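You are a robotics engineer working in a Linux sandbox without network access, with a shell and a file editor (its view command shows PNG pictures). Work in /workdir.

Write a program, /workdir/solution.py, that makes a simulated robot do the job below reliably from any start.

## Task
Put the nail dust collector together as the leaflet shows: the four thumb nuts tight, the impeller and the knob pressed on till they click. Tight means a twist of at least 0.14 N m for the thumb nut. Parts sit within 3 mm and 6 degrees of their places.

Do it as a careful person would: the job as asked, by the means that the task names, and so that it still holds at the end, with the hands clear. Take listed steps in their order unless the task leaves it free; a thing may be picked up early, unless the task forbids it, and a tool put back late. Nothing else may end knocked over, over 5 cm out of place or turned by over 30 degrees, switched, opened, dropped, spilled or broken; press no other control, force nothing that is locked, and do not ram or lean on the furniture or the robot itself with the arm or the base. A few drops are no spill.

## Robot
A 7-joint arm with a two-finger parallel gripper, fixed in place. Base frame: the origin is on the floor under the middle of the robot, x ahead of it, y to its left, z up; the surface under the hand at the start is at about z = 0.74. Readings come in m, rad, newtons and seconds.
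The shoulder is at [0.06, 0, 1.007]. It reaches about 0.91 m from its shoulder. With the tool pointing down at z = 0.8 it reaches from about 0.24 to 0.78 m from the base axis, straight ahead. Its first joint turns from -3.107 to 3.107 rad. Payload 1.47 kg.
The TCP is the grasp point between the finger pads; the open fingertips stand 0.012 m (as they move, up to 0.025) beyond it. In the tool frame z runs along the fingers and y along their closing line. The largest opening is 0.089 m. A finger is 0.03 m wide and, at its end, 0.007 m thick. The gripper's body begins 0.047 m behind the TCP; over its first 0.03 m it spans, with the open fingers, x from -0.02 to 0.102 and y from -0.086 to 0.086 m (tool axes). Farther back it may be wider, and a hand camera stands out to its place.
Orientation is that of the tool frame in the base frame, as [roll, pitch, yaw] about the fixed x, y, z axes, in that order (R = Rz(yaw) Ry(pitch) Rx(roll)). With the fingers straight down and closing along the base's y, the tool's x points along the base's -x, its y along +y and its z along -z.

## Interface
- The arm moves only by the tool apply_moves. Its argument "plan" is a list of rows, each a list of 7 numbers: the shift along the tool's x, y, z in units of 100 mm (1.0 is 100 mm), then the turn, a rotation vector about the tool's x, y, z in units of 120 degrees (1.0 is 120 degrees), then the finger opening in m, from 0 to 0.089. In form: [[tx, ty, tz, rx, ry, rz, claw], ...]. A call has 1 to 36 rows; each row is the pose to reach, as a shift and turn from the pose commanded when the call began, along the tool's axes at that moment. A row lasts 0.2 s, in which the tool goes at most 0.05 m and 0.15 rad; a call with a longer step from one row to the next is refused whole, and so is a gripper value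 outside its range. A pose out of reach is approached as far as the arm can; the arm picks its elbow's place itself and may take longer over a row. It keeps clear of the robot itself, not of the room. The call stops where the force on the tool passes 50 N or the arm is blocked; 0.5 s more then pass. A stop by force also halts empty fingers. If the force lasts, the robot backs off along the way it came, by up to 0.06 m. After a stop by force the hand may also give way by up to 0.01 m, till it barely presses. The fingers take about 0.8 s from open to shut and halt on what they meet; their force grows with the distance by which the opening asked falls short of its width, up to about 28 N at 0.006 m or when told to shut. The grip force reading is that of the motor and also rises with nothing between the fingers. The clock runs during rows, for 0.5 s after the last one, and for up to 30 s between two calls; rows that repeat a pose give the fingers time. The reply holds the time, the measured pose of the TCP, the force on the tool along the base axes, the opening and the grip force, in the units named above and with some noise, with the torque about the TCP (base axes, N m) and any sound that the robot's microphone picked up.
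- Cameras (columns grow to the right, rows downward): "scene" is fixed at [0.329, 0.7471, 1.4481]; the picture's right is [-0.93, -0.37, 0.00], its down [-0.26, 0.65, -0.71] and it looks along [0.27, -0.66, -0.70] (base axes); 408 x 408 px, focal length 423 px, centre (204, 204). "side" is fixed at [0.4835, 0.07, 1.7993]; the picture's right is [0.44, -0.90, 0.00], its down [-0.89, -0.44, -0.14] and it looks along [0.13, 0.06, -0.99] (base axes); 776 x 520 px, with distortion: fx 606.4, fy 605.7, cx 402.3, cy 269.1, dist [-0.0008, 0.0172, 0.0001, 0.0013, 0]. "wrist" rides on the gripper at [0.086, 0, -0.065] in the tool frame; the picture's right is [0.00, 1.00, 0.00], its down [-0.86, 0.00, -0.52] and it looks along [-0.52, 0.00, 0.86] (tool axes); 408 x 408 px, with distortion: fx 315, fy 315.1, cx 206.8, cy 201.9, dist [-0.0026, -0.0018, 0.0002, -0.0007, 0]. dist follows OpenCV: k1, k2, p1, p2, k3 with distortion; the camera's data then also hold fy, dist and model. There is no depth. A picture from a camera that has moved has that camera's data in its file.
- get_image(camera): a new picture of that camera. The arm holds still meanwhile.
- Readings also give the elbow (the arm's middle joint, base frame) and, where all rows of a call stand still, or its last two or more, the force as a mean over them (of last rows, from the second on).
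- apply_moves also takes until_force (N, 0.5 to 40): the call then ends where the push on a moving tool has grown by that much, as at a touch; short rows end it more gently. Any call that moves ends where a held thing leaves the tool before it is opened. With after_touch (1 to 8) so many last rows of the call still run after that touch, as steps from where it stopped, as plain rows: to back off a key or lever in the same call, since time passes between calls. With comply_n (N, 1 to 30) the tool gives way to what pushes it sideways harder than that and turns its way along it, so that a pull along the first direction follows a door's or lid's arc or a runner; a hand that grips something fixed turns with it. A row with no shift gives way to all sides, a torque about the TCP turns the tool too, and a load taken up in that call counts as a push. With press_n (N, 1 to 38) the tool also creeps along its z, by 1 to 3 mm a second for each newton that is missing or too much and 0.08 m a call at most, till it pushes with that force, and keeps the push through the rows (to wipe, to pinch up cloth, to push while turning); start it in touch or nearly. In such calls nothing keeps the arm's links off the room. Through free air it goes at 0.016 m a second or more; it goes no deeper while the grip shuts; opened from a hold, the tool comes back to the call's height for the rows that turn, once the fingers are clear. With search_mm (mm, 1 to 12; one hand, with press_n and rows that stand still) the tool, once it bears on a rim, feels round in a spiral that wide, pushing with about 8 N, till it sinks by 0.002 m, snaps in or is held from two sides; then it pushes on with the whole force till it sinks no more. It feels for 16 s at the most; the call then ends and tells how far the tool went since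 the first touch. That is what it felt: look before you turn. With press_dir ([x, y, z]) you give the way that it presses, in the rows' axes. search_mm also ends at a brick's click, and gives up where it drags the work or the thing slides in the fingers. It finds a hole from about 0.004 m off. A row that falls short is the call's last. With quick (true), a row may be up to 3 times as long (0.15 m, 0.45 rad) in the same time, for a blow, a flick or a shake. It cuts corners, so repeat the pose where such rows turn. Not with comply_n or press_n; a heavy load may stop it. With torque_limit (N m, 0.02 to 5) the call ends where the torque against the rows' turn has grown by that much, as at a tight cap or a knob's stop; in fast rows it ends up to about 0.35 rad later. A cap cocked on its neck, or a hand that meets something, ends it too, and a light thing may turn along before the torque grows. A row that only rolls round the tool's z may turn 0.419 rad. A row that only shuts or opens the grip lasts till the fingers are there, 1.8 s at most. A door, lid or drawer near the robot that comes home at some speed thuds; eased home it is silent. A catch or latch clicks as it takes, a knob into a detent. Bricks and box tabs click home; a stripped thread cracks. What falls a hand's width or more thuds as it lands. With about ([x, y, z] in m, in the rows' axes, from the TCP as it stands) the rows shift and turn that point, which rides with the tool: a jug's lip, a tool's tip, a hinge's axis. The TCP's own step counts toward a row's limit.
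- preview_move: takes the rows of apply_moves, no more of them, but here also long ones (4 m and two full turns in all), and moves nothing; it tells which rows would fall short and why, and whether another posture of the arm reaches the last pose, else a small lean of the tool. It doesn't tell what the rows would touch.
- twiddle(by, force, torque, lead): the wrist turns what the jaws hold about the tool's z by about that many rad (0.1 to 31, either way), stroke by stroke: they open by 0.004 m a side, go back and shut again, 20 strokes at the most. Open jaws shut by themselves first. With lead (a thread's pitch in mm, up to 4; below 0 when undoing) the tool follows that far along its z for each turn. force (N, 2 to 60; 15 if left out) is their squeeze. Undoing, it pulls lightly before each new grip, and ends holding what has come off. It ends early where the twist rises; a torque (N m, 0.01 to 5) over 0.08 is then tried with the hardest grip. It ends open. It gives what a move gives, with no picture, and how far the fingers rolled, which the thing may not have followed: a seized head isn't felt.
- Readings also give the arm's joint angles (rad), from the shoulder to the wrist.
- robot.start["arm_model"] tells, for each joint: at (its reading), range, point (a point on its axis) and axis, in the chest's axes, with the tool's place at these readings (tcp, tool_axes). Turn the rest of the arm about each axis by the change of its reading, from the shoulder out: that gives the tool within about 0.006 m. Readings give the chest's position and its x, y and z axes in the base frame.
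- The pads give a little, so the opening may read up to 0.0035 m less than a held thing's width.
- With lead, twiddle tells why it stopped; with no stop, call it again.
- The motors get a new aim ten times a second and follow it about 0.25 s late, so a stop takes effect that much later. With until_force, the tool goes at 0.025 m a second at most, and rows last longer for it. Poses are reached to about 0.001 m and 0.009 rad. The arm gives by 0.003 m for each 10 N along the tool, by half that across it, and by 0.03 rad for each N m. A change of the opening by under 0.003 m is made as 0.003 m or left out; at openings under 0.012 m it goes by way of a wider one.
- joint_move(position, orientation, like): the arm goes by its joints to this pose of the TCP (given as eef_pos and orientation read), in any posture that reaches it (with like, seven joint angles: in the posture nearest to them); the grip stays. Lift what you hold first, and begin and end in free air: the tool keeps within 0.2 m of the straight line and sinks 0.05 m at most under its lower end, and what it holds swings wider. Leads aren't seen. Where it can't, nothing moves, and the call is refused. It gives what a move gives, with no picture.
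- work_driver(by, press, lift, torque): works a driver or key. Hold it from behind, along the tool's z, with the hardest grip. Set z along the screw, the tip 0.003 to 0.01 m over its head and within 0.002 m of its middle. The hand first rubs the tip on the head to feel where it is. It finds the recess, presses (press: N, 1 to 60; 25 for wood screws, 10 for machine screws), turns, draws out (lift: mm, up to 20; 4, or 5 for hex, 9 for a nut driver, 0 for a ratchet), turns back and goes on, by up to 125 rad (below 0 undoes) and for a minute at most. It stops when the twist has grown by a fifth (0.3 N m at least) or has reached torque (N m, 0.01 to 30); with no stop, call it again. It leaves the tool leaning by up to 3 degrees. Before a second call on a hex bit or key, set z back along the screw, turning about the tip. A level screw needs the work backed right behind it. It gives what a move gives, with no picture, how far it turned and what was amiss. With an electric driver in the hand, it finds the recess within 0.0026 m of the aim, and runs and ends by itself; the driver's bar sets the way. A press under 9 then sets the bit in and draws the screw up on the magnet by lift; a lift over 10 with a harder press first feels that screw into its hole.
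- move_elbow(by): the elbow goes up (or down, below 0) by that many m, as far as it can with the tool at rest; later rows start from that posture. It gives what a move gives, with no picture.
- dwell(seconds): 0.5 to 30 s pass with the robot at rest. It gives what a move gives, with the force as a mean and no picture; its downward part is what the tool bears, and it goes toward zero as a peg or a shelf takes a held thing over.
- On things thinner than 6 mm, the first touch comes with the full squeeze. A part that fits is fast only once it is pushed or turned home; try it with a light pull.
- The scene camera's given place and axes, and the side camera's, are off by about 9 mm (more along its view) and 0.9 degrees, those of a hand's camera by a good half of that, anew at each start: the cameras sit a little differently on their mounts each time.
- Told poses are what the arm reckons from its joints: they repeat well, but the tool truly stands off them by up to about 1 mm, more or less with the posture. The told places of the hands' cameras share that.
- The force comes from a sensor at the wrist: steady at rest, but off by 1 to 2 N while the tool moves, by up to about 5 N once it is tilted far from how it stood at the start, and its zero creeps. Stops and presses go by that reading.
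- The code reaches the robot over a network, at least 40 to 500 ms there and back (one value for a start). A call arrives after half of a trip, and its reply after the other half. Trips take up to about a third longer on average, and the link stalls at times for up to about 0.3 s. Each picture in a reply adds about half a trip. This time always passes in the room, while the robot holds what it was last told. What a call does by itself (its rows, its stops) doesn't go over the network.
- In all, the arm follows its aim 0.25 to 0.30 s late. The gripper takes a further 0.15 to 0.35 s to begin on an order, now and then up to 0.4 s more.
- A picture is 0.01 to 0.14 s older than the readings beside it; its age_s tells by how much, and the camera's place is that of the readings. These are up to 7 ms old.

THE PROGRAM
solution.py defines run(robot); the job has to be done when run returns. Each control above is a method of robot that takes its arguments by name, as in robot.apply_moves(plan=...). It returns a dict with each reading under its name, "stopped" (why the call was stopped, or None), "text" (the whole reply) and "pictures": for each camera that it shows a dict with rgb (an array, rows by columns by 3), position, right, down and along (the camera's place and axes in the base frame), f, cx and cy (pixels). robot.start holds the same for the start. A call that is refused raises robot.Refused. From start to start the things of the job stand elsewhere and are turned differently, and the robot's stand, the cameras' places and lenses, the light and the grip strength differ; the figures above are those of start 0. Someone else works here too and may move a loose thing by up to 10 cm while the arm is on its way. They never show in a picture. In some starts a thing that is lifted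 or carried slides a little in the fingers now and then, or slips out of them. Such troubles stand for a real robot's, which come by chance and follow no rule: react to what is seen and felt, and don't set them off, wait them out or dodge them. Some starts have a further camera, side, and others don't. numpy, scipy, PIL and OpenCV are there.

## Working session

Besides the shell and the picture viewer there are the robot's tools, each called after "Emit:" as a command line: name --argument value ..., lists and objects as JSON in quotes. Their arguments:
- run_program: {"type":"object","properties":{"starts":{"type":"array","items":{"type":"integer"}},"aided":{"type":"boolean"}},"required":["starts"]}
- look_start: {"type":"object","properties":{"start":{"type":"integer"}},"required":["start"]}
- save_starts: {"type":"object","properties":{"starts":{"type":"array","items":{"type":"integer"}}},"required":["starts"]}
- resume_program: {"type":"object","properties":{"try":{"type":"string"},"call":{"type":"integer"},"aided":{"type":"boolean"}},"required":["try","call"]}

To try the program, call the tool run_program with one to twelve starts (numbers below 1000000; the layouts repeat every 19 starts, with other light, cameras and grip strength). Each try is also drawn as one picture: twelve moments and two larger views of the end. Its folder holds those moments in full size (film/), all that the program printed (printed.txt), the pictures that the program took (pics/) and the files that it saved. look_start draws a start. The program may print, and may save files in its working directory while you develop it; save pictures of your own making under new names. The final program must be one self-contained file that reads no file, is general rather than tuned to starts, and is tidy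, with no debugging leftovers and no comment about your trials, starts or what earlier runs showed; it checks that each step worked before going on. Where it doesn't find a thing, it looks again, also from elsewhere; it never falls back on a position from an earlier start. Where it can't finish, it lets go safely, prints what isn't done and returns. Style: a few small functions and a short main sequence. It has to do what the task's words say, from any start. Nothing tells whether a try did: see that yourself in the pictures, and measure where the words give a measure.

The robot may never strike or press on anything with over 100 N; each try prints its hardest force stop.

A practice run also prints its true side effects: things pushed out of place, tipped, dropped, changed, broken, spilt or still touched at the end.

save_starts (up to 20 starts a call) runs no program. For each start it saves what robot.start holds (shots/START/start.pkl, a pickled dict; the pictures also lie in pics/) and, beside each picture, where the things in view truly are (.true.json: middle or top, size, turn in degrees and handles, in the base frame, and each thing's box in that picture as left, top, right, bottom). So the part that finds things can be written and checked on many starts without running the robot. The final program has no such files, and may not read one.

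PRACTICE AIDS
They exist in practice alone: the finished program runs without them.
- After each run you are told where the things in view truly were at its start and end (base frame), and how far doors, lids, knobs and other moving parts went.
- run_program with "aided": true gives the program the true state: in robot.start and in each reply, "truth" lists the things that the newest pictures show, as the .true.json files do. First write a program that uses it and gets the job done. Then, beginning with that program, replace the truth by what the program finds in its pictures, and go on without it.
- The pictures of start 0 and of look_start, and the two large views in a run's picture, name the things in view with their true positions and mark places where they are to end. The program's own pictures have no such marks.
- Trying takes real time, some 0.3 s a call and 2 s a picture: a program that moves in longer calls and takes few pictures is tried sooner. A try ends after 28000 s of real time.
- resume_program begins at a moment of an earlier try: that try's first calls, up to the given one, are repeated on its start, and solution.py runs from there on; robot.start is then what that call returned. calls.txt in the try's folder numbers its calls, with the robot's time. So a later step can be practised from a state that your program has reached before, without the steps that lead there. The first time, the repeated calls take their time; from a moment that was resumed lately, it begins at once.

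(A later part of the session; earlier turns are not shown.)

```bash
cd /workdir && cat src/d_vision.py
```

```text
# ---------------------------------------------------------------- seeing

class View:
    """A picture with its camera; mount corrects the camera's given place."""

    def __init__(self, picture, mount=np.eye(4), tool=None, opening=0.0):
        self.told = pose(picture["position"])
        self.told[:3, :3] = Rotation.from_matrix(np.c_[picture["right"], picture["down"], picture["along"]]).as_matrix()
        self.camera, self.tool = self.told @ mount, tool
        self.focus = np.array([picture["f"], picture.get("fy", picture["f"])])
        self.centre = np.array([picture["cx"], picture["cy"]])
        self.dist = picture.get("dist", np.zeros(5))
        rgb = cv2.GaussianBlur(picture["rgb"].astype(np.float32), (0, 0), 0.6)
        red, green, blue = np.log(rgb + 4).transpose(2, 0, 1)
        self.tones = np.dstack([red - green, blue - green, green])
        self.slopes = [cv2.Scharr(rgb, -1, *way) / 32 for way in ((1, 0), (0, 1))]
        self.clear = np.ones(rgb.shape[:2], np.float32)
        if tool is not None:
            self.clear = self.without([apply(tool, box.rims(0)[0] * MM) for box in fingers(opening)]).clear

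    def without(self, hulls):
        """The view with these bodies blanked out."""
        view, clear = copy(self), self.clear.copy()
        for hull in hulls:
            cv2.fillConvexPoly(clear, cv2.convexHull(self.project(hull).round().astype(np.int32)), 0)
        view.clear = cv2.erode(clear, np.ones((7, 7)), borderValue=0)
        return view

    def project(self, points):
        local = apply(inverse(self.camera), points)
        flat = np.clip(local[..., :2] / np.maximum(local[..., 2:], 0.01), -1.5, 1.5)
        k1, k2, p1, p2 = self.dist[:4]
        square = (flat ** 2).sum(axis=-1, keepdims=True)
        scale = 1 + k1 * square + k2 * square ** 2 + 2 * (flat @ [[p2], [p1]])
        return (flat * scale + square * [p2, p1]) * self.focus + self.centre

    def sees(self, points, parts):
        """Which points lie in the picture with no finger and no part before them."""
        seen = sample(self.clear, self.project(points)[None])[0] > 0.9
        steps = np.r_[0.8, 1.6, np.arange(3, 30, 2), np.arange(30, 140, 4)] * MM
        rays = points[:, None] + unit(self.camera[:3, 3] - points)[:, None] * steps[:, None]
        for part in parts:
            near = (norm(rays - part.middle, axis=-1) < part.kind.radius + part.kind.height / 2) & seen[:, None]
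            inside = np.zeros_like(near)
            inside[near] = part.distance(rays[near]) < -0.1 * MM
            seen &= ~inside.any(axis=1)
        return seen


def sample(image, pixels):
    return cv2.remap(image, pixels.astype(np.float32), None, cv2.INTER_LINEAR)


def edge_strips(part, view, others, motions, reach):
    """Across each visible edge point: how edge-like the picture is, and how far each motion shifts the point."""
    points, tangents = apply(part.pose, part.kind.edges), part.kind.tangents @ part.pose[:3, :3].T
    plain = ((points - view.camera[:3, 3]) @ part.pose[:3, :3] * part.kind.facing).sum(axis=1) >= 0
    seen = plain & view.sees(points, [part] + others)
    points, tangents = points[seen], tangents[seen]
    if not len(points):
        return np.zeros((0, len(reach))), np.zeros((0, len(motions)))
    pixels = view.project(points)
    along = unit(view.project(points + tangents * MM) - pixels)
    across = along[:, ::-1] * (1, -1)
    shifts = [((view.project(apply(motion, points)) - pixels) * across).sum(axis=1) for motion in motions]
    strips = pixels[:, None] + across[:, None] * reach[:, None]
    slopes = np.stack([sum(sample(slope, strips + along[:, None] * k) for k in (-1.5, 0, 1.5)) / 3
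                       for slope in view.slopes], axis=-1)
    strength = norm(np.einsum("nsck,nk->nsc", slopes, across), axis=2)
    strength -= norm(np.einsum("nsck,nk->nsc", slopes, along), axis=2)
    return np.maximum(strength, 0) * sample(view.clear, strips), np.transpose(shifts)


def edge_peaks(strength, reach):
    """Where in the strips the edges lie, to a fraction of a pixel, and how much each counts."""
    before, after = np.roll(strength, 1, axis=1), np.roll(strength, -1, axis=1)
    peak = (strength > before) & (strength >= after) & (strength > 1.2)
    places = reach + 0.25 * (after - before) / np.maximum(2 * strength - before - after, 1e-9)
    return places, peak * strength / (strength + 3)


def fit(part, views, others, spread, axes=np.eye(4)):
    """Lays the part's edges on those in the views and tells which share of them was met.

    spread is how far the part may be off along and about the given axes, in mm and degrees."""
    frame = pose(part.middle) @ pose(-axes[:3, 3]) @ axes
    spread = np.multiply(spread, [MM] * 3 + [DEG] * 3)
    start, state, reach = part.pose, np.zeros(6), np.arange(-30, 30.1, 0.5)
    draws = np.random.default_rng(0).normal(size=(1500, 6))

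    def motion(amounts):
        return frame @ nudge(amounts * spread) @ inverse(frame)

    for scale in (1.0, 0.3, 0.0):
        small = [motion(state + 0.01 * step) @ inverse(motion(state)) for step in np.eye(6)]
        strength, shifts = map(np.vstack, zip(*(edge_strips(part, view, others, small, reach) for view in views)))
        if len(shifts) < 10:
            part.pose = start
            return 0.0
        shifts, rows = shifts * 100, np.arange(len(shifts))
        places, weights = edge_peaks(strength, reach)
        if scale:
            blur = max(0.8, 0.25 * scale * np.median(norm(shifts, axis=1)))
            near = np.max([np.roll(weights, k, axis=1) * np.exp(-k * k / (8 * blur ** 2)) for k in range(-16, 17)], axis=0)
            trials = draws * scale
            columns = np.clip((trials @ shifts.T - reach[0]) * 2 + 0.5, 0, len(reach) - 1).astype(int)
            step = trials[np.argmax(near[rows, columns].mean(axis=1) - 0.004 * ((state + trials) ** 2).sum(axis=1))]
        else:
            step = np.zeros(6)
            for blur in (1.5, 1.5, 1.0, 1.0, 0.7, 0.7, 0.7):
                near = weights * np.exp(-0.5 * ((places - (shifts @ step)[:, None]) / blur) ** 2)
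                pull = shifts.T * near.max(axis=1)
                step = np.linalg.solve(pull @ shifts + np.eye(6), pull @ places[rows, near.argmax(axis=1)] - state)
        state = state + step
        part.pose = motion(state) @ start
    return np.mean(near.max(axis=1) > 0.15)


def table_map(centre, half, cell):
    """A grid of points at the centre's height."""
    x, y = np.meshgrid(*(np.arange(-size, size + cell / 2, cell) for size in half), indexing="ij")
    return np.dstack([x, y, 0 * x]) + centre


def find_board(views, centre, half):
    """Two opposite corners of the green board, and its tones."""
    grid, cells, tones = table_map(centre, half, 5 * MM), [], []
    for view in views:
        pixels = view.project(grid)
        tone, seen = sample(view.tones, pixels), sample(view.clear, pixels) > 0.9
        green = cv2.medianBlur(-tone[..., :2].mean(axis=2), 5)
        mask = seen & (green > 0.075) & (green < 0.25) & (abs(tone[..., 0] - tone[..., 1]) < 0.25)
        mask = cv2.morphologyEx(mask.astype(np.uint8), cv2.MORPH_OPEN, np.ones((5, 5))) > 0
        cells.append(grid[mask])
        tones.append(tone[mask])
    if sum(map(len, cells)) < 500:
        raise Trouble("the work board is not in sight")
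    return np.percentile(np.vstack(cells), [0.3, 99.7], axis=0), np.median(np.vstack(tones), axis=0)


def likely_poses(kind, views, board_tones, centre, half, count):
    """The poses on the board at which the kind's colour fills its upper face and ends there, with their scores."""
    cell = 2 * MM
    grid = table_map(centre, half, cell)
    likeness, seen = 0, 0
    for view in views:
        pixels = view.project(grid + UP * kind.face)
        clear = sample(view.clear, pixels)
        likeness, seen = likeness + clear * kind.tint.likeness(sample(view.tones, pixels) - board_tones), seen + clear
    likeness = (likeness / (seen + 0.01)).astype(np.float32)
    patch = table_map(UP * kind.face, [np.ceil(kind.radius / cell + 5) * cell] * 2, cell)
    found = []
    for yaw in np.arange(0, kind.period or 0.01, 5 * DEG):
        turned = apply(pose(yaw=-yaw), patch)
        face = (kind.distance(turned - UP * MM) < 0) & (kind.distance(turned + UP * MM) > 0)
        border = (cv2.dilate(face.astype(np.uint8), np.ones((9, 9))) > 0) & ~face
        score = cv2.filter2D(likeness, -1, face / face.sum() - 0.6 * border / border.sum(), borderType=0)
        peaks = np.argwhere((score == cv2.dilate(score, np.ones((9, 9)))) & (score > 0.08))
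        found += [(score[i, j], pose(grid[i, j], yaw)) for i, j in peaks]
    return distinct(kind, found, count)


def distinct(kind, scored, count):
    """The best of the scored poses that differ clearly from one another."""
    kept = []
    for score, where in sorted(scored, key=lambda entry: -entry[0]):
        if len(kept) < count and not any(norm(step[:3]) < 15 * MM and abs(wrap(step[5], kind.period or 1)) < 20 * DEG
                                         for step in (gap(other, where) for _, other in kept)):
            kept.append((score, where))
    return kept


def recognise(kind, views, others, board_tones, centre, half):
    """The parts of a kind that lie about the centre, the surest first."""
    found, loose = [], 1 if kind.period else 0
    for colour, where in likely_poses(kind, views, board_tones, centre, half, kind.count + 3):
        part = Part(kind, where)
        if all(other.distance(where[:3, 3] + 3 * MM * UP) > 0 for other in others):
            found.append((fit(part, views, others, (3, 3, 0.7, 1.5 * loose, 1.5 * loose, 3 * loose)) + colour / 2, part))
    sure = []
    for score, part in sorted(found, key=lambda entry: -entry[0]):
        if score > 0.8 and all(norm(part.middle - other.middle) > 1.5 * kind.radius for other in sure):
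            sure.append(part)
    return sure


def unexplained(kind, views, others):
    """The views without the known parts that have much the same colour as this kind."""
    hulls = [part.hull for part in others if kind.tint.likeness(np.float32(part.kind.upright.tint.middle)) > 0.1]
    return [view.without(hulls) for view in views]


def rests(part, others, board):
    """Whether the part could lie there: on the table, the board or another part, and inside none."""
    foot, room = part.hull[:, 2].min() - board[0, 2], part.clearance(others)
    on_table = foot > -BOARD_THICKNESS - 4 * MM and part.middle[0] > board[0, 0] - 0.05
    return on_table and (foot < 3 * MM or room < 4 * MM) and room > -3 * MM


def attitudes(kind, where):
    """Ways in which a part may lie where its colour was seen, each with the tilt that is left open (degrees)."""
    ways = [way for way in TOPPLED if way.upright is kind]
    if not ways:
        return [(Part(kind, where), 4)]
    middle = apply(where, 0.85 * kind.face * UP)
    return [(Part(way, pose(middle, yaw * DEG, lean * DEG) @ pose(-UP * way.height / 2)), give)
            for way in [kind] + ways for lean, give in ((0, 0), (0, 8), (28, 8), (-28, 8))
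            for yaw in range(0, 360 if lean or way.period else 1, 30)]


def recognise_fallen(kind, views, others, board, board_tones, guess):
    """The part near a guessed pose as seen from two sides, at any height and whichever way up; None if there is none."""
    plain, patches, found = unexplained(kind, views, others), [], [(0.72, None)]
    for level in board[0, 2] + np.arange(-16, 105, 4) * MM:
        patches += likely_poses(kind, plain, board_tones, np.r_[guess[:2, 3], level], [kind.radius + 0.07] * 2, 2)
    places = sorted(patches, key=lambda patch: -patch[0])[:4] if kind.period else distinct(kind, patches, 2)
    for part, give in [(Part(kind, guess), 0)] + [way for _, where in places for way in attitudes(kind, where)]:
        share = fit(part, views, others, (2, 2, 3, give, give, 12 if part.kind in LYING else give))
        if rests(part, others, board):
            found.append((share - 0.01 * give + 0.08 * (part.kind in TOPPLED), part))
    return max(found, key=lambda entry: entry[0])[1]


def sight_marks(views, board_tones, centre, half):
    """The tops of the sleeves and nuts: their rough places, and each one's pixel in each view."""
    marks, sightings = [], []
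    for view, kind in product(views, (SLEEVE, NUT)):
        for part in recognise(kind, [view], [], board_tones, centre, half):
            top = apply(part.pose, UP * kind.face)
            if all(norm(mark - top[:2]) > 15 * MM for mark in marks):
                marks.append(top[:2])
            sightings.append((view, np.argmin(norm(marks - top[:2], axis=1)), kind.face, view.project(top)))
    return marks, sightings


def sight_fingertips(views):
    """The middle of each open fingertip's dark outline, as a point and as the pixel where it is seen."""
    view, sightings = views[0], []
    slopes = np.mean([np.dstack(np.gradient(view.tones[..., 2])[::-1]) for view in views], axis=0)
    for side in (-1, 1):
        points, out = (apply(view.tool, rows * (1, side, 1) * MM) for rows in (OUTLINE[:, :3], OUTLINE[:, 3:]))
        pixels = view.project(points)
        across = unit(view.project(points + out - view.tool[:3, 3]) - pixels)
        for reach in (30, 1.5):
            shifts = np.array(list(product(np.linspace(-reach, reach, 61), repeat=2)))
            pixels = pixels + shifts[np.argmax((sample(slopes, pixels + shifts[:, None]) * across).sum(axis=(1, 2)))]
        sightings.append((points.mean(axis=0), view.project(points.mean(axis=0)) + (pixels - view.project(points))[0]))
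    return sightings


def calibrate(views, marks, sightings, height):
    """The camera's mount, the fingers' offset from the told TCP and the board's height on which all sightings agree."""
    def errors(state, tips, scale):
        places, offset = state[9:].reshape(-1, 2), views[0].tool[:3, :2] @ state[6:8]
        for view in views:
            view.camera = view.told @ nudge(state[:6])
        misses = [view.project(np.r_[places[mark], state[8] + face]) - pixel for view, mark, face, pixel in sightings]
        return np.r_[np.arcsinh(np.ravel(misses) / scale), state[3:6] * 20, state[6:8] / MM, (state[8] - height) * 50,
                     np.ravel([views[0].project(point + offset) - pixel for point, pixel in tips]) * 10]

    state = np.r_[np.zeros(8), height, np.ravel(marks)]
    for scale in (3.0, 0.5, 0.5):
        result = least_squares(errors, state, x_scale=MM, args=(sight_fingertips(views), scale))
        state = result.x
    if len(sightings) < len(marks) + 10 or np.median(abs(result.fun)) > 1.5:
        raise Trouble("the hand camera's place could not be measured")
    return nudge(state[:6]), pose((*state[6:8], 0)), state[8]
```

```bash
cd /workdir && cat src/e_arm.py src/f_plan.py src/g_job.py
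```

```text
# ---------------------------------------------------------------- moving

def line(start, end, stride, turn=0.09):
    """Evenly spaced poses on the straight way."""
    step = gap(start, end)
    count = int(max(norm(step[:3]) / stride, norm(step[3:]) / turn)) + 1
    return [start @ nudge(step * share) for share in np.arange(1, count + 1) / count]


def route(start, *legs):
    """Poses along straight legs, each given by its end and its stride."""
    poses = [start]
    for end, stride in legs:
        poses += line(poses[-1], end, stride)
    return poses[1:]


def slant(tool):
    """What is left of a tool pose without its place and heading."""
    return inverse(pose(tool[:3, 3], heading(tool))) @ tool


def arc(start, end):
    """Poses on a way round the shoulder that starts and ends gently and keeps the camera off the robot's side."""
    def polar(tool):
        swing = azimuth(tool[:3, 3])
        return np.array([swing, norm((tool[:3, 3] - SHOULDER)[:2]), tool[2, 3], wrap(heading(tool) - swing)])

    first, change, turn = polar(start), polar(end) - polar(start), gap(slant(start), slant(end))
    count = int(max(norm(change[:3]) / 0.028, (abs(change[0] + change[3]) + norm(turn)) / 0.09)) + 2
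    poses = []
    for share in (1 - np.cos(np.linspace(0, np.pi, count + 1)[1:])) / 2:
        swing, radius, height, yaw = first + share * change
        place = [SHOULDER[0] + radius * np.cos(swing), SHOULDER[1] + radius * np.sin(swing), height]
        poses.append(pose(place, swing + yaw) @ slant(start) @ nudge(turn * share))
    return poses


def passage(start, end):
    """An arc with the tool's slant changed on the way, first or last, whichever suits the arm best."""
    stops = [here @ inverse(slant(here)) @ slant(there) for here, there in ((start, end), (end, start))]
    ways = [arc(start, end)] + [arc(start, stop) + arc(stop, end) for stop in stops]
    return min(ways, key=lambda way: sum(not reachable(tool, 0) for tool in way))


class Arm:
    """The robot's controls in terms of tool poses, and its latest readings."""

    def __init__(self, robot):
        self.robot, self.opening, self.sounds, self.snags = robot, WIDE_OPEN, "", []
        self.mount, self.offset = np.eye(4), np.eye(4)
        self.note(robot.start)

    def note(self, reply):
        told = nudge(np.r_[reply["eef_pos"], Rotation.from_euler("xyz", reply["orientation"]).as_rotvec()])
        self.tool = self.aim = told @ self.offset
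        self.joints, self.width, self.stopped = reply["joint angles"], reply["gripper_width"], reply["stopped"]
        self.listen(reply)

    def listen(self, reply):
        self.sounds += str(reply.get("heard") or "")

    def follow(self, poses, **options):
        """Runs through the poses; False if that was stopped on the way.

        Rows count from the pose last commanded, which is reckoned along and drawn towards the measured one."""
        back = inverse(self.offset)
        while poses:
            turns = np.cumsum([norm(gap(*pair)[3:]) for pair in zip([self.aim] + poses, poses[:36])])
            start, batch, poses = self.aim, poses[:sum(turns < 3.1)], poses[sum(turns < 3.1):]
            steps = [gap(start @ back, goal @ back) / np.repeat([0.1, 120 * DEG], 3) for goal in batch]
            self.note(self.robot.apply_moves(plan=[[*map(float, step), self.opening] for step in steps], **options))
            if self.stopped:
                return False
            left = gap(batch[-1], self.tool)
            if "torque_limit" in options:
                self.aim = batch[-1]
            elif norm(left[:3]) < 5 * MM and "press_n" not in options:
                trust = min(0.3 + norm(gap(start, batch[-1])[:3]) / 0.15, 1.0)
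                self.aim = batch[-1] @ nudge(left * np.repeat([trust, 0.3], 3))
        return True

    def glide(self, poses):
        """Runs through poses in free air."""
        if not self.follow(poses):
            raise Trouble(f"the arm was stopped: {self.stopped}")
        if norm(gap(self.tool, poses[-1])[:3]) > 6 * MM:
            raise Trouble("a place was out of reach")

    def move(self, goal, stride=15 * MM):
        self.glide(line(self.aim, goal, stride))

    def feel(self, force, *legs):
        """Moves along straight legs and tells whether something was touched."""
        return not self.follow(route(self.aim, *legs), until_force=force)

    def approach(self, *legs):
        """Moves along straight legs on which nothing should be in the way."""
        if self.feel(5, *legs) and norm(gap(self.tool, legs[-1][0])[:3]) > 1.5 * MM:
            self.balk("something is in the hand's way")

    def balk(self, reason):
        """Gives up at this pose and remembers it, so that another is tried next."""
        self.snags.append(self.tool)
        raise Trouble(reason)

    def grip(self, opening):
        self.opening = float(np.clip(opening, 0, WIDE_OPEN))
        if not self.follow([self.aim]):
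            self.follow([self.aim])

    def bear_down(self, force, rows=10):
        """Pushes straight down and gives way sideways."""
        self.follow([self.aim] * rows, press_n=force, press_dir=(-UP @ self.aim[:3, :3]).tolist(), comply_n=2)

    @property
    def contorted(self):
        return abs(self.joints[2]) > 1.0 or abs(self.joints[4]) > 2.3 or self.joints[5] < 0

    def unfold(self):
        """Goes by the joints to the home pose, with the elbow up and the camera away from the robot."""
        angles = Rotation.from_matrix(HOME[:3, :3]).as_euler("xyz")
        self.note(self.robot.joint_move(position=HOME[:3, 3].tolist(), orientation=angles.tolist(),
                                        like=posture(HOME)[0].tolist()))

    def look(self):
        reply = self.robot.get_image(camera="wrist")
        self.listen(reply)
        return View(reply["pictures"]["wrist"], self.mount, self.tool, self.width)


# ---------------------------------------------------------------- planning

LEANS = np.array([0, 10, 18, 25, 32, 39, 46, 53]) * DEG
FINGER_ROOM = 9 * MM


def alike(kind, where):
    """All poses in which a part stands just as it does in the given one."""
    return [where @ pose(yaw=yaw) for yaw in np.arange(0, 2 * np.pi - 0.01, kind.period or 15 * DEG)]


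def overhead(tool, ceiling, below=0.0):
    """The tool raised so far that the fingers, and what hangs below the TCP, pass over the ceiling."""
    return raised(tool, max(0.0, ceiling + max(below, 0.03) - tool[2, 3]))


def rate(bench, tool, opening, part=None, below=0.0):
    """How good a tool pose is for gripping or letting go of the part; -inf if it is out of reach or too tight."""
    if not (reachable(tool) and reachable(overhead(tool, bench.ceiling(), below), 4 * MM)):
        return -np.inf
    obstacles, room = bench.others(part) + [bench.slab], []
    for height in (0.8, 5, 25):
        body = Part(hand(opening), raised(tool, height * MM))
        room.append(min(body.clearance(obstacles), body.hull[:, 2].min() - bench.centre[2] + BOARD_THICKNESS))
        if room[-1] < MM:
            return -np.inf
    joints, left = posture(tool)
    snags = sum(norm((snag - tool)[:2, 3]) < 6 * MM and norm(gap(snag, tool)[3:]) < 20 * DEG for snag in bench.arm.snags)
    return (min(*room[1:], 6 * MM) / MM + min(left, 30 * MM) / (8 * MM) + 3 * min(joints[5], 0.7)
            - 0.4 * abs(joints[6]) - 8 * snags)


def plan_grip(bench, part, seats, cost=lambda where: 0.0):
    """The best way to take a part and to put it on one of the seats: (grip, hold, its pose now, its pose then).

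    With no seats it is only to be dragged."""
    best, best_score = None, -np.inf
    for hold, lean in product(part.kind.holds if seats else part.kind.handles, LEANS):
        bonus = -hold.cost - lean / (5 * DEG)
        if bonus + 24 < best_score:
            continue
        grip, opening = grip_pose(hold, lean), hold.width * MM + FINGER_ROOM

        def merit(where):
            return rate(bench, where @ grip, opening, part, grip[2, 3] if seats else 0.0)

        now = max(alike(part.kind, part.pose), key=merit)
        if bonus + merit(now) + 12 > best_score:
            then = max([where for seat in seats for where in alike(part.kind, seat)] or [now],
                       key=lambda where: merit(where) - cost(where))
            if (score := merit(now) + merit(then) - cost(then) + bonus) > best_score:
                best, best_score = (grip, hold, now, then), score
    return best


def plan_strokes(seat, others):
    """A grip on a nut and the longest falling row of headings through which the hand can turn it."""
    hold, plans = NUT.holds[0], []
    yaws = azimuth(seat[:3, 3]) + np.arange(150, -151, -5) * DEG
    for lean in LEANS:
        grip, run = grip_pose(hold, lean), []
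        for yaw in yaws:
            tool = pose(seat[:3, 3], yaw) @ grip
            free = reachable(tool) and Part(hand(hold.width * MM + FINGER_ROOM), tool).clearance(others) > MM
            run = (run + [yaw])[-31:] if free else []
            plans.append((len(run) - lean / (4 * DEG) - 0.1 * abs(yaw - yaws[45]), grip, run))
    _, grip, run = max(plans, key=lambda plan: plan[0] if len(plan[2]) > 6 else -np.inf)
    if len(run) <= 6:
        raise Trouble("there is no room to turn the thumb nut")
    return grip, run[0], run[-1]


def free_spots(kind, board, others, count):
    """Poses on the board with room round them, near the robot and facing it as well as can be."""
    low, high = board
    spots = [pose(place, yaw) for place in table_map((low + high) / 2, (high - low)[:2] / 2, 25 * MM).reshape(-1, 3)
             for yaw in np.arange(0, kind.period or 0.01, 30 * DEG) - np.pi / 2]
    spots.sort(key=lambda spot: abs(norm((spot[:3, 3] - SHOULDER)[:2]) - 0.55))
    found = []
    for spot in spots:
        part = Part(kind, spot)
        inside = all(part.hull.min(axis=0)[:2] > low[:2]) and all(part.hull.max(axis=0)[:2] < high[:2])
        if inside and sum(abs(wrap(heading(other) - heading(spot))) < 0.01 for other in found) < count:
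            if part.clearance(others) > 18 * MM:
                found.append(spot)
    return found


def viewpoints(target, distance, ceiling, yaws=(0, 30, -30, 60, -60), leans=(25, 12, 0, 35, 45)):
    """Tool poses from which the hand camera looks at the target."""
    for lean, yaw in product(leans, yaws):
        tool = pose(target, azimuth(target) + yaw * DEG, lean * DEG) @ FINGERS_DOWN @ pose(-LENS - SIGHT * distance)
        tool = overhead(tool, ceiling)
        if reachable(tool):
            yield tool


# ---------------------------------------------------------------- the workplace

TABLE, TABLE_HALF = np.array([0.65, 0.15, 0.745]), (0.45, 0.75)
BOARD_HALF = (0.28, 0.5)
OUTLOOKS = (((0, 30, -30), 0.0), ((50, 30, 0), -0.13), ((-50, -30, 0), 0.1))


class Bench:
    """The arm, and what is known of the board and the parts on it."""

    def __init__(self, robot):
        self.arm = Arm(robot)
        self.loose, self.built = [], []
        self.held = self.grip = self.board = self.slab = self.tones = None

    @property
    def centre(self):
        return self.board.mean(axis=0)

    def others(self, part=None):
        return [other for other in self.built + self.loose if other is not part]

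    def member(self, kind):
        return next((part for part in self.built if part.kind is kind), None)

    def missing(self, kind):
        return kind.count - sum(part.kind.upright is kind for part in self.others() + [self.held] if part)

    def ceiling(self):
        """The height above which the way is free, even if the cover has not been found."""
        top = max([self.centre[2] + 10 * MM] + [other.hull[:, 2].max() for other in self.others()])
        return top + self.missing(COVER) * COVER.height + 12 * MM

    def above(self, tool):
        return overhead(tool, self.ceiling(), self.grip[2, 3] if self.held else 0.0)

    def go_home(self):
        start = self.above(self.arm.aim)
        self.arm.follow(line(self.arm.aim, start, 6 * MM) + passage(start, HOME))
        if self.arm.contorted:
            self.arm.unfold()

    def travel(self, goal):
        """Goes up, over everything and carefully down to the goal."""
        if self.arm.contorted and not self.held:
            self.go_home()
        start, end = self.above(self.arm.aim), self.above(goal)
        self.arm.glide(line(self.arm.aim, start, 15 * MM) + passage(start, end))
        if end[2, 3] > goal[2, 3] + MM:
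            self.arm.approach((goal, 5 * MM))

    def view_from(self, tool):
        self.arm.opening = WIDE_OPEN
        self.travel(tool)
        return self.arm.look()

    def view_of(self, target, distance, **choices):
        """A picture of the target, as a list that is empty where the arm can't look at it."""
        return [self.view_from(tool) for tool in list(viewpoints(target, distance, self.ceiling(), **choices))[:1]]

    def overview(self, yaws, shift):
        return [view for side in (-0.26, 0.0, 0.28)
                for view in self.view_of(self.centre + (shift, side, 0), 0.44, yaws=yaws)]


def get_ready(bench):
    """Finds the board, measures how the hand camera sits and finds the parts."""
    arm, bench.loose, bench.built = bench.arm, [], []
    arm.mount = arm.offset = np.eye(4)
    bench.board, _ = find_board([View(picture) for name, picture in arm.robot.start["pictures"].items()
                                 if name != "wrist"], TABLE, TABLE_HALF)
    arm.unfold()
    views = bench.overview(*OUTLOOKS[0])
    bench.board, bench.tones = find_board(views, bench.centre, BOARD_HALF)
    middle = np.r_[np.median(sight_marks(views, bench.tones, bench.centre, BOARD_HALF)[0], axis=0), bench.centre[2]]
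    for yaw in (130, 60, -60, -130):
        views += bench.view_of(middle, 0.29, yaws=[yaw, 0.8 * yaw], leans=(10, 0, 20, 30))
    marks, sightings = sight_marks(views, bench.tones, bench.centre, BOARD_HALF)
    arm.mount, arm.offset, level = calibrate(views, marks, sightings, bench.centre[2])
    arm.tool = arm.aim = arm.tool @ arm.offset
    bench.board, _ = find_board(views, np.r_[bench.centre[:2], level], BOARD_HALF)
    outline = Prism(tuple(np.ptp(bench.board, axis=0)[:2] / (2 * MM) + 4), -BOARD_THICKNESS / MM, 0)
    bench.slab = Part(Shape([outline]), pose(bench.centre))
    if not find_assembly(bench, views):
        take_stock(bench)
    for kind in KINDS[1:]:
        bench.loose += recognise(kind, views, bench.others(), bench.tones, bench.centre, BOARD_HALF)[:kind.count]
    for kind in KINDS[1:]:
        search(bench, kind)


def take_stock(bench):
    """Checks where the assembly is, and forgets the loose parts that are no longer where they were."""
    for outlook in OUTLOOKS:
        views = bench.overview(*outlook)
        if find_assembly(bench, views):
            bench.loose = [part for part in bench.loose if fit(part, views, bench.built, (1, 1, 0.3, 0, 0, 0.5)) > 0.65]
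            return
    raise Trouble("the base was not found")


def search(bench, kind):
    """Looks from more and more sides for missing parts, going to each patch of their colour that is not accounted for."""
    for outlook in OUTLOOKS:
        views = unexplained(kind, bench.overview(*outlook), bench.others()) if bench.missing(kind) else []
        patches = [patch for view in views for patch in
                   likely_poses(kind, [view], bench.tones, bench.centre + (0.04, 0, 0), (0.25, 0.62), kind.count + 1)]
        for _, where in distinct(kind, patches, bench.missing(kind) + 2):
            inspect(bench, kind, where)


def inspect(bench, kind, guess):
    """Looks for a missing part near a guessed pose, from two sides."""
    views, across = [], pose(yaw=azimuth(guess[:3, 3]))[:3, 1]
    for side in (-1, 1) if bench.missing(kind) else ():
        views += bench.view_of(guess[:3, 3] + 0.04 * side * across, 0.2 + kind.radius,
                               yaws=np.multiply((50, 25, 0), side), leans=(12, 25, 0, 35, 45))
    if len(views) == 2 and (part := recognise_fallen(kind, views, bench.others(), bench.board, bench.tones, guess)):
        bench.loose.append(part)


def find_assembly(bench, views):
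    """Finds the base, or the cover once that is on it."""
    anchor = bench.member(COVER) or bench.member(BASE)
    if anchor and track(bench, anchor, views, 3) > 0.55:
        return True
    kind, level = (anchor.kind, anchor.pose[2, 3]) if anchor else (BASE, bench.centre[2])
    for part in recognise(kind, views, [], bench.tones, np.r_[bench.centre[:2], level], BOARD_HALF)[:1]:
        found = pose(np.r_[part.pose[:2, 3], level], heading(part.pose))
        if anchor:
            shift_assembly(bench, found @ inverse(anchor.pose))
        else:
            bench.built = [Part(BASE, found)]
        return True
    return False


def shift_assembly(bench, motion):
    for part in bench.built:
        part.pose = motion @ part.pose


def track(bench, member, views, doubt=1.0):
    """Measures a part of the assembly and moves the rest along with it; tells how well it was seen."""
    seen = Part(member.kind, member.pose)
    hiding = bench.others(member) + ([bench.held] if bench.held else [])
    share = fit(seen, views, hiding, np.multiply((1, 1, 0.3, 0, 0, 0.4), doubt))
    if share > 0.4:
        shift_assembly(bench, seen.pose @ inverse(member.pose))
    return share
```

```bash
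cd /workdir && cat src/h_handle.py src/i_steps.py
```

```text
# ---------------------------------------------------------------- handling a part

def pick_up(bench, part, grip, hold):
    """Looks at the part from above, grips it and checks that it is between the fingers."""
    arm, turns = bench.arm, 1 if part.kind.period else 0
    view = bench.view_from(bench.above(part.pose @ grip))
    bench.loose.remove(part)
    if fit(part, [view], bench.others(), (2, 2, 0.3, 0.5 * turns, 0.5 * turns, turns)) < 0.5:
        raise Trouble(f"the {part.kind.name} is not where it was")
    goal, depth = part.pose @ grip, part.kind.height - hold.place[2] * MM
    arm.grip(hold.width * MM + FINGER_ROOM)
    arm.approach((raised(goal, depth + 8 * MM), 5 * MM), (goal, 3 * MM))
    placed = grip @ nudge(gap(goal, arm.tool) * (1, 0, 1, 0, 1, 0))
    arm.grip(0)
    if abs(arm.width - hold.width * MM) > 3.5 * MM:
        arm.balk(f"the {part.kind.name} was not gripped")
    bench.held, bench.grip = part, placed


def check_grip(bench, view):
    """Measures how the held part sits in the fingers; a slide is believed only if the picture clearly shows it."""
    arm, kind = bench.arm, bench.held.kind
    turns, found, best = 1 if kind.period else 0, None, 0.5
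    for slide, play in ((0.4, 0.4), (5, 0.4 + turns), (5, 0.4 + 4 * turns)):
        part = Part(kind, arm.tool @ inverse(bench.grip))
        spread = (play, 0.3 + turns * play / 4, slide, *np.multiply((0.8, 1.6, 1.6), turns * play))
        if (share := fit(part, [view], bench.others(), spread, pose(yaw=heading(arm.tool)))) > best:
            found, best = part, share + 0.15 - 0.08 * turns
    if not found:
        raise Trouble(f"the {kind.name} has shifted in the fingers")
    bench.held.pose, bench.grip = found.pose, inverse(found.pose) @ arm.tool


def let_go(bench):
    """Opens the fingers a little, draws them off upwards and returns the part."""
    arm, part = bench.arm, bench.held
    part.pose, bench.held = arm.tool @ inverse(bench.grip), None
    arm.grip(arm.width + FINGER_ROOM)
    arm.move(raised(arm.aim, 35 * MM), 6 * MM)
    return part


def set_down(bench, spot):
    """Puts the held part on the board."""
    goal = spot @ bench.grip
    bench.travel(raised(goal, 25 * MM))
    bench.arm.feel(4, (raised(goal, -12 * MM), 1.5 * MM))
    kind = let_go(bench).kind
    if kind in TOPPLED:
        inspect(bench, kind.upright, spot)
    else:
        bench.loose.append(Part(kind, spot))


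def best_spot(bench, kind, grip, opening):
    """The free spot on the board at which the hand can best let go of a part."""
    spots = [where for spot in free_spots(kind, bench.board, bench.others(), 12) for where in alike(kind, spot)]
    if not spots:
        raise Trouble(f"there is no room to put the {kind.name} down")
    return max(spots, key=lambda spot: rate(bench, spot @ grip, opening, below=grip[2, 3]))


def empty_hand(bench):
    """Puts a held part on a free spot, and takes the hand up and away from whatever it is at."""
    arm, part = bench.arm, bench.held
    arm.follow([arm.aim] * 3)
    if part and arm.width > 2 * MM:
        set_down(bench, best_spot(bench, part.kind, bench.grip, arm.width + FINGER_ROOM))
    bench.held = None
    if arm.opening == 0 and arm.width > 2 * MM:
        arm.grip(arm.width + FINGER_ROOM)
    bench.go_home()


def fetch(bench, kind, seat):
    """Takes a part so that it can go on its seat, by way of a free spot if need be; returns its pose there."""
    for _ in range(7):
        candidates = sorted((part for part in bench.loose if part.kind.upright is kind),
                            key=lambda part: (part.kind is kind, norm(part.middle - seat[:3, 3])))
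        if not candidates:
            raise Trouble(f"no {kind.name} was found")
        if candidates[0].kind is not kind:
            tip_back(bench, candidates[0])
            continue
        for part in candidates:
            if plan := plan_grip(bench, part, [seat]):
                grip, hold, part.pose, goal = plan
                pick_up(bench, part, grip, hold)
                return goal
        rearrange(bench, part, heading(seat))
    raise Trouble(f"the {kind.name} could not be taken in a fitting grip")


def tip_back(bench, part):
    """Takes a toppled part and leans it back at a free spot, so far that it settles a quarter turn nearer upright."""
    first, last, inset = (0, 55, 0.4) if part.kind in LYING else (-15, 63, 1.0)
    hold = Hold((0, 0, 1.5), 0, part.kind.holds[0].width, inset=inset)
    grip, opening = grip_pose(hold, first * DEG), hold.width * MM + FINGER_ROOM
    part.pose = max(alike(part.kind, part.pose), key=lambda where: rate(bench, where @ grip, opening, part))
    if rate(bench, part.pose @ grip, opening, part) < 0:
        return rearrange(bench, part, 0.0)
    pick_up(bench, part, grip, hold)
    tipped = pose(UP * 8 * MM, lean=(last - first - 90) * DEG) @ inverse(part.kind.roll)
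    set_down(bench, best_spot(bench, part.kind.before, tipped @ grip, opening) @ tipped)


def rearrange(bench, part, yaw):
    """Moves a part to a free spot nearer the robot, turned as far as may be to the given heading."""
    def cost(where):
        return 12 * abs(wrap(heading(where) - yaw, part.kind.period or 0.01))

    spots = free_spots(part.kind, bench.board, bench.others(part), 3)
    plan = plan_grip(bench, part, spots, cost) if spots else None
    if part.kind is COVER and (not plan or tilt(plan[0]) > 42 * DEG):
        return drag(bench, part)
    if not plan:
        raise Trouble(f"the {part.kind.name} is out of reach")
    grip, hold, part.pose, spot = plan
    pick_up(bench, part, grip, hold)
    set_down(bench, spot)


def drag(bench, part):
    """Slides a part that is too far off to be lifted some way towards the robot."""
    others, plan = bench.others(part), plan_grip(bench, part, [])
    if not plan:
        raise Trouble(f"the {part.kind.name} is out of reach")
    grip, hold, part.pose, _ = plan
    shifts = [pose(-length * pose(yaw=azimuth(part.middle) + turn * DEG)[:3, 0])
              for length in (0.09, 0.05) for turn in (0, -20, 20, -40, 40)]
    shift = max(shifts, key=lambda shift: min(Part(part.kind, shift @ part.pose).clearance(others), 8 * MM))
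    pick_up(bench, part, grip, hold)
    bench.arm.feel(8, (shift @ bench.arm.aim, 5 * MM))
    bench.loose.append(let_go(bench))


# ---------------------------------------------------------------- the steps of the leaflet

THREAD = 6
TWIST = 0.2
PROBES = [(0, 0, 0)] + [(ring * 0.8 * MM * np.cos(angle), ring * 0.8 * MM * np.sin(angle), 0) for ring in (1, 2, 3)
                        for angle in np.linspace(0, 2 * np.pi, 6 * ring, endpoint=False)]


def insert(bench, step, goal):
    """Brings the held part down on its seat, feeling for the way in."""
    arm, carrier, entry = bench.arm, bench.member(step.carrier), step.entry * MM
    goal = inverse(carrier.pose) @ goal

    def take_aim(need=0.0):
        view = arm.look()
        check_grip(bench, view)
        if track(bench, carrier, [view]) < need:
            raise Trouble(f"the {carrier.kind.name} is not where it was")
        return carrier.pose @ goal @ bench.grip

    bench.travel(bench.above(carrier.pose @ goal @ bench.grip))
    seated = take_aim()
    for count in (1, 7, 19, 37):
        arm.approach((raised(seated, arm.aim[2, 3] - seated[2, 3]), 3 * MM), (raised(seated, entry + 10 * MM), 5 * MM))
        seated = take_aim(0.3)
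        if any(lower(bench, pose(offset) @ seated, entry) for offset in PROBES[:count]):
            return
        seated = take_aim()
        if arm.tool[2, 3] < seated[2, 3] + 2.5 * MM:
            return
        arm.move(raised(arm.aim, seated[2, 3] + entry + 10 * MM - arm.aim[2, 3]), 4 * MM)
    raise Trouble(f"the {step.kind.name} does not go on")


def lower(bench, seated, entry):
    """Lowers the held part, slowly where it may be caught; tells whether it came to rest on its seat."""
    arm = bench.arm

    def height():
        return arm.tool[2, 3] - seated[2, 3]

    arm.feel(3, (raised(arm.aim, max(entry + 1.5 * MM - height(), 0)), 2 * MM), (raised(seated, entry + 1.5 * MM), 3 * MM),
             (raised(seated, entry - 4.5 * MM), 0.75 * MM), (raised(seated, min(2 * MM, entry - 4.5 * MM)), 3 * MM),
             (raised(seated, -4 * MM), 0.75 * MM))
    for force in (5, 8):
        if 1.5 * MM < height() < entry - 2.5 * MM:
            arm.feel(force, (raised(seated, -4 * MM), 1.5 * MM))
    if arm.width < 2 * MM:
        raise Trouble(f"the {bench.held.kind.name} has slipped out")
    return height() < 2.5 * MM


def check_seat(bench, step, part, sunk=0):
    """Makes sure by a picture that the part sits where it belongs."""
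    turns, view = 1 if part.kind.period else 0, bench.arm.look()
    seated = inverse(step.place(bench)) @ part.pose
    track(bench, bench.member(step.carrier), [view], 1.5)
    part.pose = step.place(bench) @ seated
    share = fit(part, [view], bench.others(), (0.7, 0.7, 1.5, turns, turns, turns))
    off = gap(raised(step.place(bench), -sunk * MM), part.pose)
    if share < 0.5 or max(norm(off[:2]), abs(off[2])) > 2.5 * MM or tilt(part.pose) > 2 * DEG:
        raise Trouble(f"the {part.kind.name} does not sit right")


def already_on(bench, step):
    """The step's part if it has got on to its seat in an earlier attempt, else None."""
    for part in bench.loose:
        off = gap(step.place(bench), part.pose)
        if part.kind is step.kind and norm(off[:2]) < 3 * MM and -(THREAD + 3) * MM < off[2] < 2.5 * MM:
            if tilt(part.pose) < 2 * DEG and abs(wrap(off[5], part.kind.period or 0.01)) < 3 * DEG:
                bench.loose.remove(part)
                return part
    return None


def carry_out(bench, step):
    """Fetches the step's part, puts it on its seat and fastens it."""
    inspect(bench, step.kind, step.place(bench))
    search(bench, step.kind)
    if not (part := already_on(bench, step)):
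        goal = fetch(bench, step.kind, step.place(bench))
        bench.arm.sounds = ""
        insert(bench, step, goal)
        part = let_go(bench)
        check_seat(bench, step, part)
    if step.fasten:
        step.fasten(bench, step, part)
    bench.built.append(part)


def tighten(bench, step, nut):
    """Screws the nut down, stroke by stroke, till it has twice stood a firm twist."""
    arm, seat = bench.arm, raised(step.place(bench), -THREAD * MM)
    grip, first, last = plan_strokes(seat, bench.others())
    axis, room = seat[:3, 3], NUT.holds[0].width * MM + FINGER_ROOM

    def at(yaw):
        return pose(axis + UP * (yaw - last) * 0.2 * MM, yaw) @ grip

    def sweep(start, end):
        return [at(yaw) for yaw in np.linspace(start, end, int(abs(end - start) / 0.135) + 2)[1:]]

    arm.opening = room
    bench.travel(at(first))
    firm = 0
    for _ in range(int(60 / (first - last)) + 3):
        arm.opening = 0.0
        firm = 0 if arm.follow([arm.aim] + sweep(first, last), torque_limit=TWIST) else firm + 1
        axis = axis + (arm.tool - arm.aim)[:3, 3] * (0.5, 0.5, 0)
        if firm == 2 or arm.width < 18 * MM:
            break
        arm.opening = room
        arm.glide([arm.aim] + sweep(first - abs(wrap(heading(arm.aim) - first)), first))
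    arm.grip(room)
    arm.move(raised(arm.aim, 35 * MM), 6 * MM)
    if firm < 2:
        raise Trouble("the thumb nut does not get tight")
    nut.pose = seat
    check_seat(bench, step, nut, THREAD)


def press_home(bench, step, part):
    """Pushes on the part's top with shut fingers, harder and harder till it clicks."""
    arm, top = bench.arm, apply(step.place(bench), UP * part.kind.height)
    tools = [pose(top, azimuth(top) + yaw * DEG, lean) @ FINGERS_DOWN @ pose((PAD * (lean > 0), 0, -fingertip(0)))
             for lean in LEANS for yaw in (0, 30, -30)]
    tool = max(tools, key=lambda tool: rate(bench, tool, 0) - tilt(tool) / (5 * DEG))
    if "snap" not in arm.sounds:
        arm.grip(0)
        bench.travel(raised(tool, 8 * MM))
        if not arm.feel(3, (raised(tool, -4 * MM), MM)):
            raise Trouble(f"the {part.kind.name} was not met")
        for force in (12, 25, 38):
            if "snap" not in arm.sounds:
                arm.bear_down(force)
        for _ in range(10):
            if "snap" in arm.sounds or not arm.follow([raised(arm.aim, -0.7 * MM)]):
                break
        arm.follow(line(arm.aim, raised(arm.aim, 45 * MM), 4 * MM))
    if "snap" not in arm.sounds:
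        raise Trouble(f"the {part.kind.name} does not click")


@dataclass
class Step:
    """A part, the part that carries it, its seat on that and how far above it the two first meet (mm)."""
    kind: Kind
    carrier: Kind
    seat: tuple
    entry: float
    fasten: object = None

    def place(self, bench):
        return bench.member(self.carrier).pose @ pose(np.multiply(self.seat, MM))


STEPS = [*(Step(SLEEVE, BASE, (*at, 20), 48) for at in STUDS),
         Step(FRAME, BASE, (*FAN, 32), 36),
         *(Step(NUT, BASE, (*at, 57 + THREAD), 5, tighten) for at in STUDS),
         Step(IMPELLER, FRAME, (0, 0, 9.5), 9.5, press_home),
         Step(COVER, BASE, (0, 0, 12), 8),
         Step(FILTER, COVER, (*FAN, 64), 28),
         Step(GRILLE, COVER, (*FAN, 84), 8),
         Step(KNOB, COVER, (*SPINDLE, 94), 9, press_home)]


# ---------------------------------------------------------------- the job

ATTEMPTS = 12


def persist(bench, action, *details):
    """Does something, and again from a fresh look at the board as long as it goes wrong; tells whether it worked."""
    for attempt in range(ATTEMPTS):
        try:
            if attempt and bench.built:
                empty_hand(bench)
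                take_stock(bench)
            action(bench, *details)
            return True
        except (Trouble, bench.arm.robot.Refused) as trouble:
            print(f"Setback: {trouble}.")
    return False


def run(robot):
    bench, left = Bench(robot), list(STEPS)
    if persist(bench, get_ready):
        while left and persist(bench, carry_out, left[0]):
            left.pop(0)
    if bench.built:
        persist(bench, empty_hand)
    print("Not done: " + ", ".join(step.kind.name for step in left) if left else "The dust collector is put together.")
```

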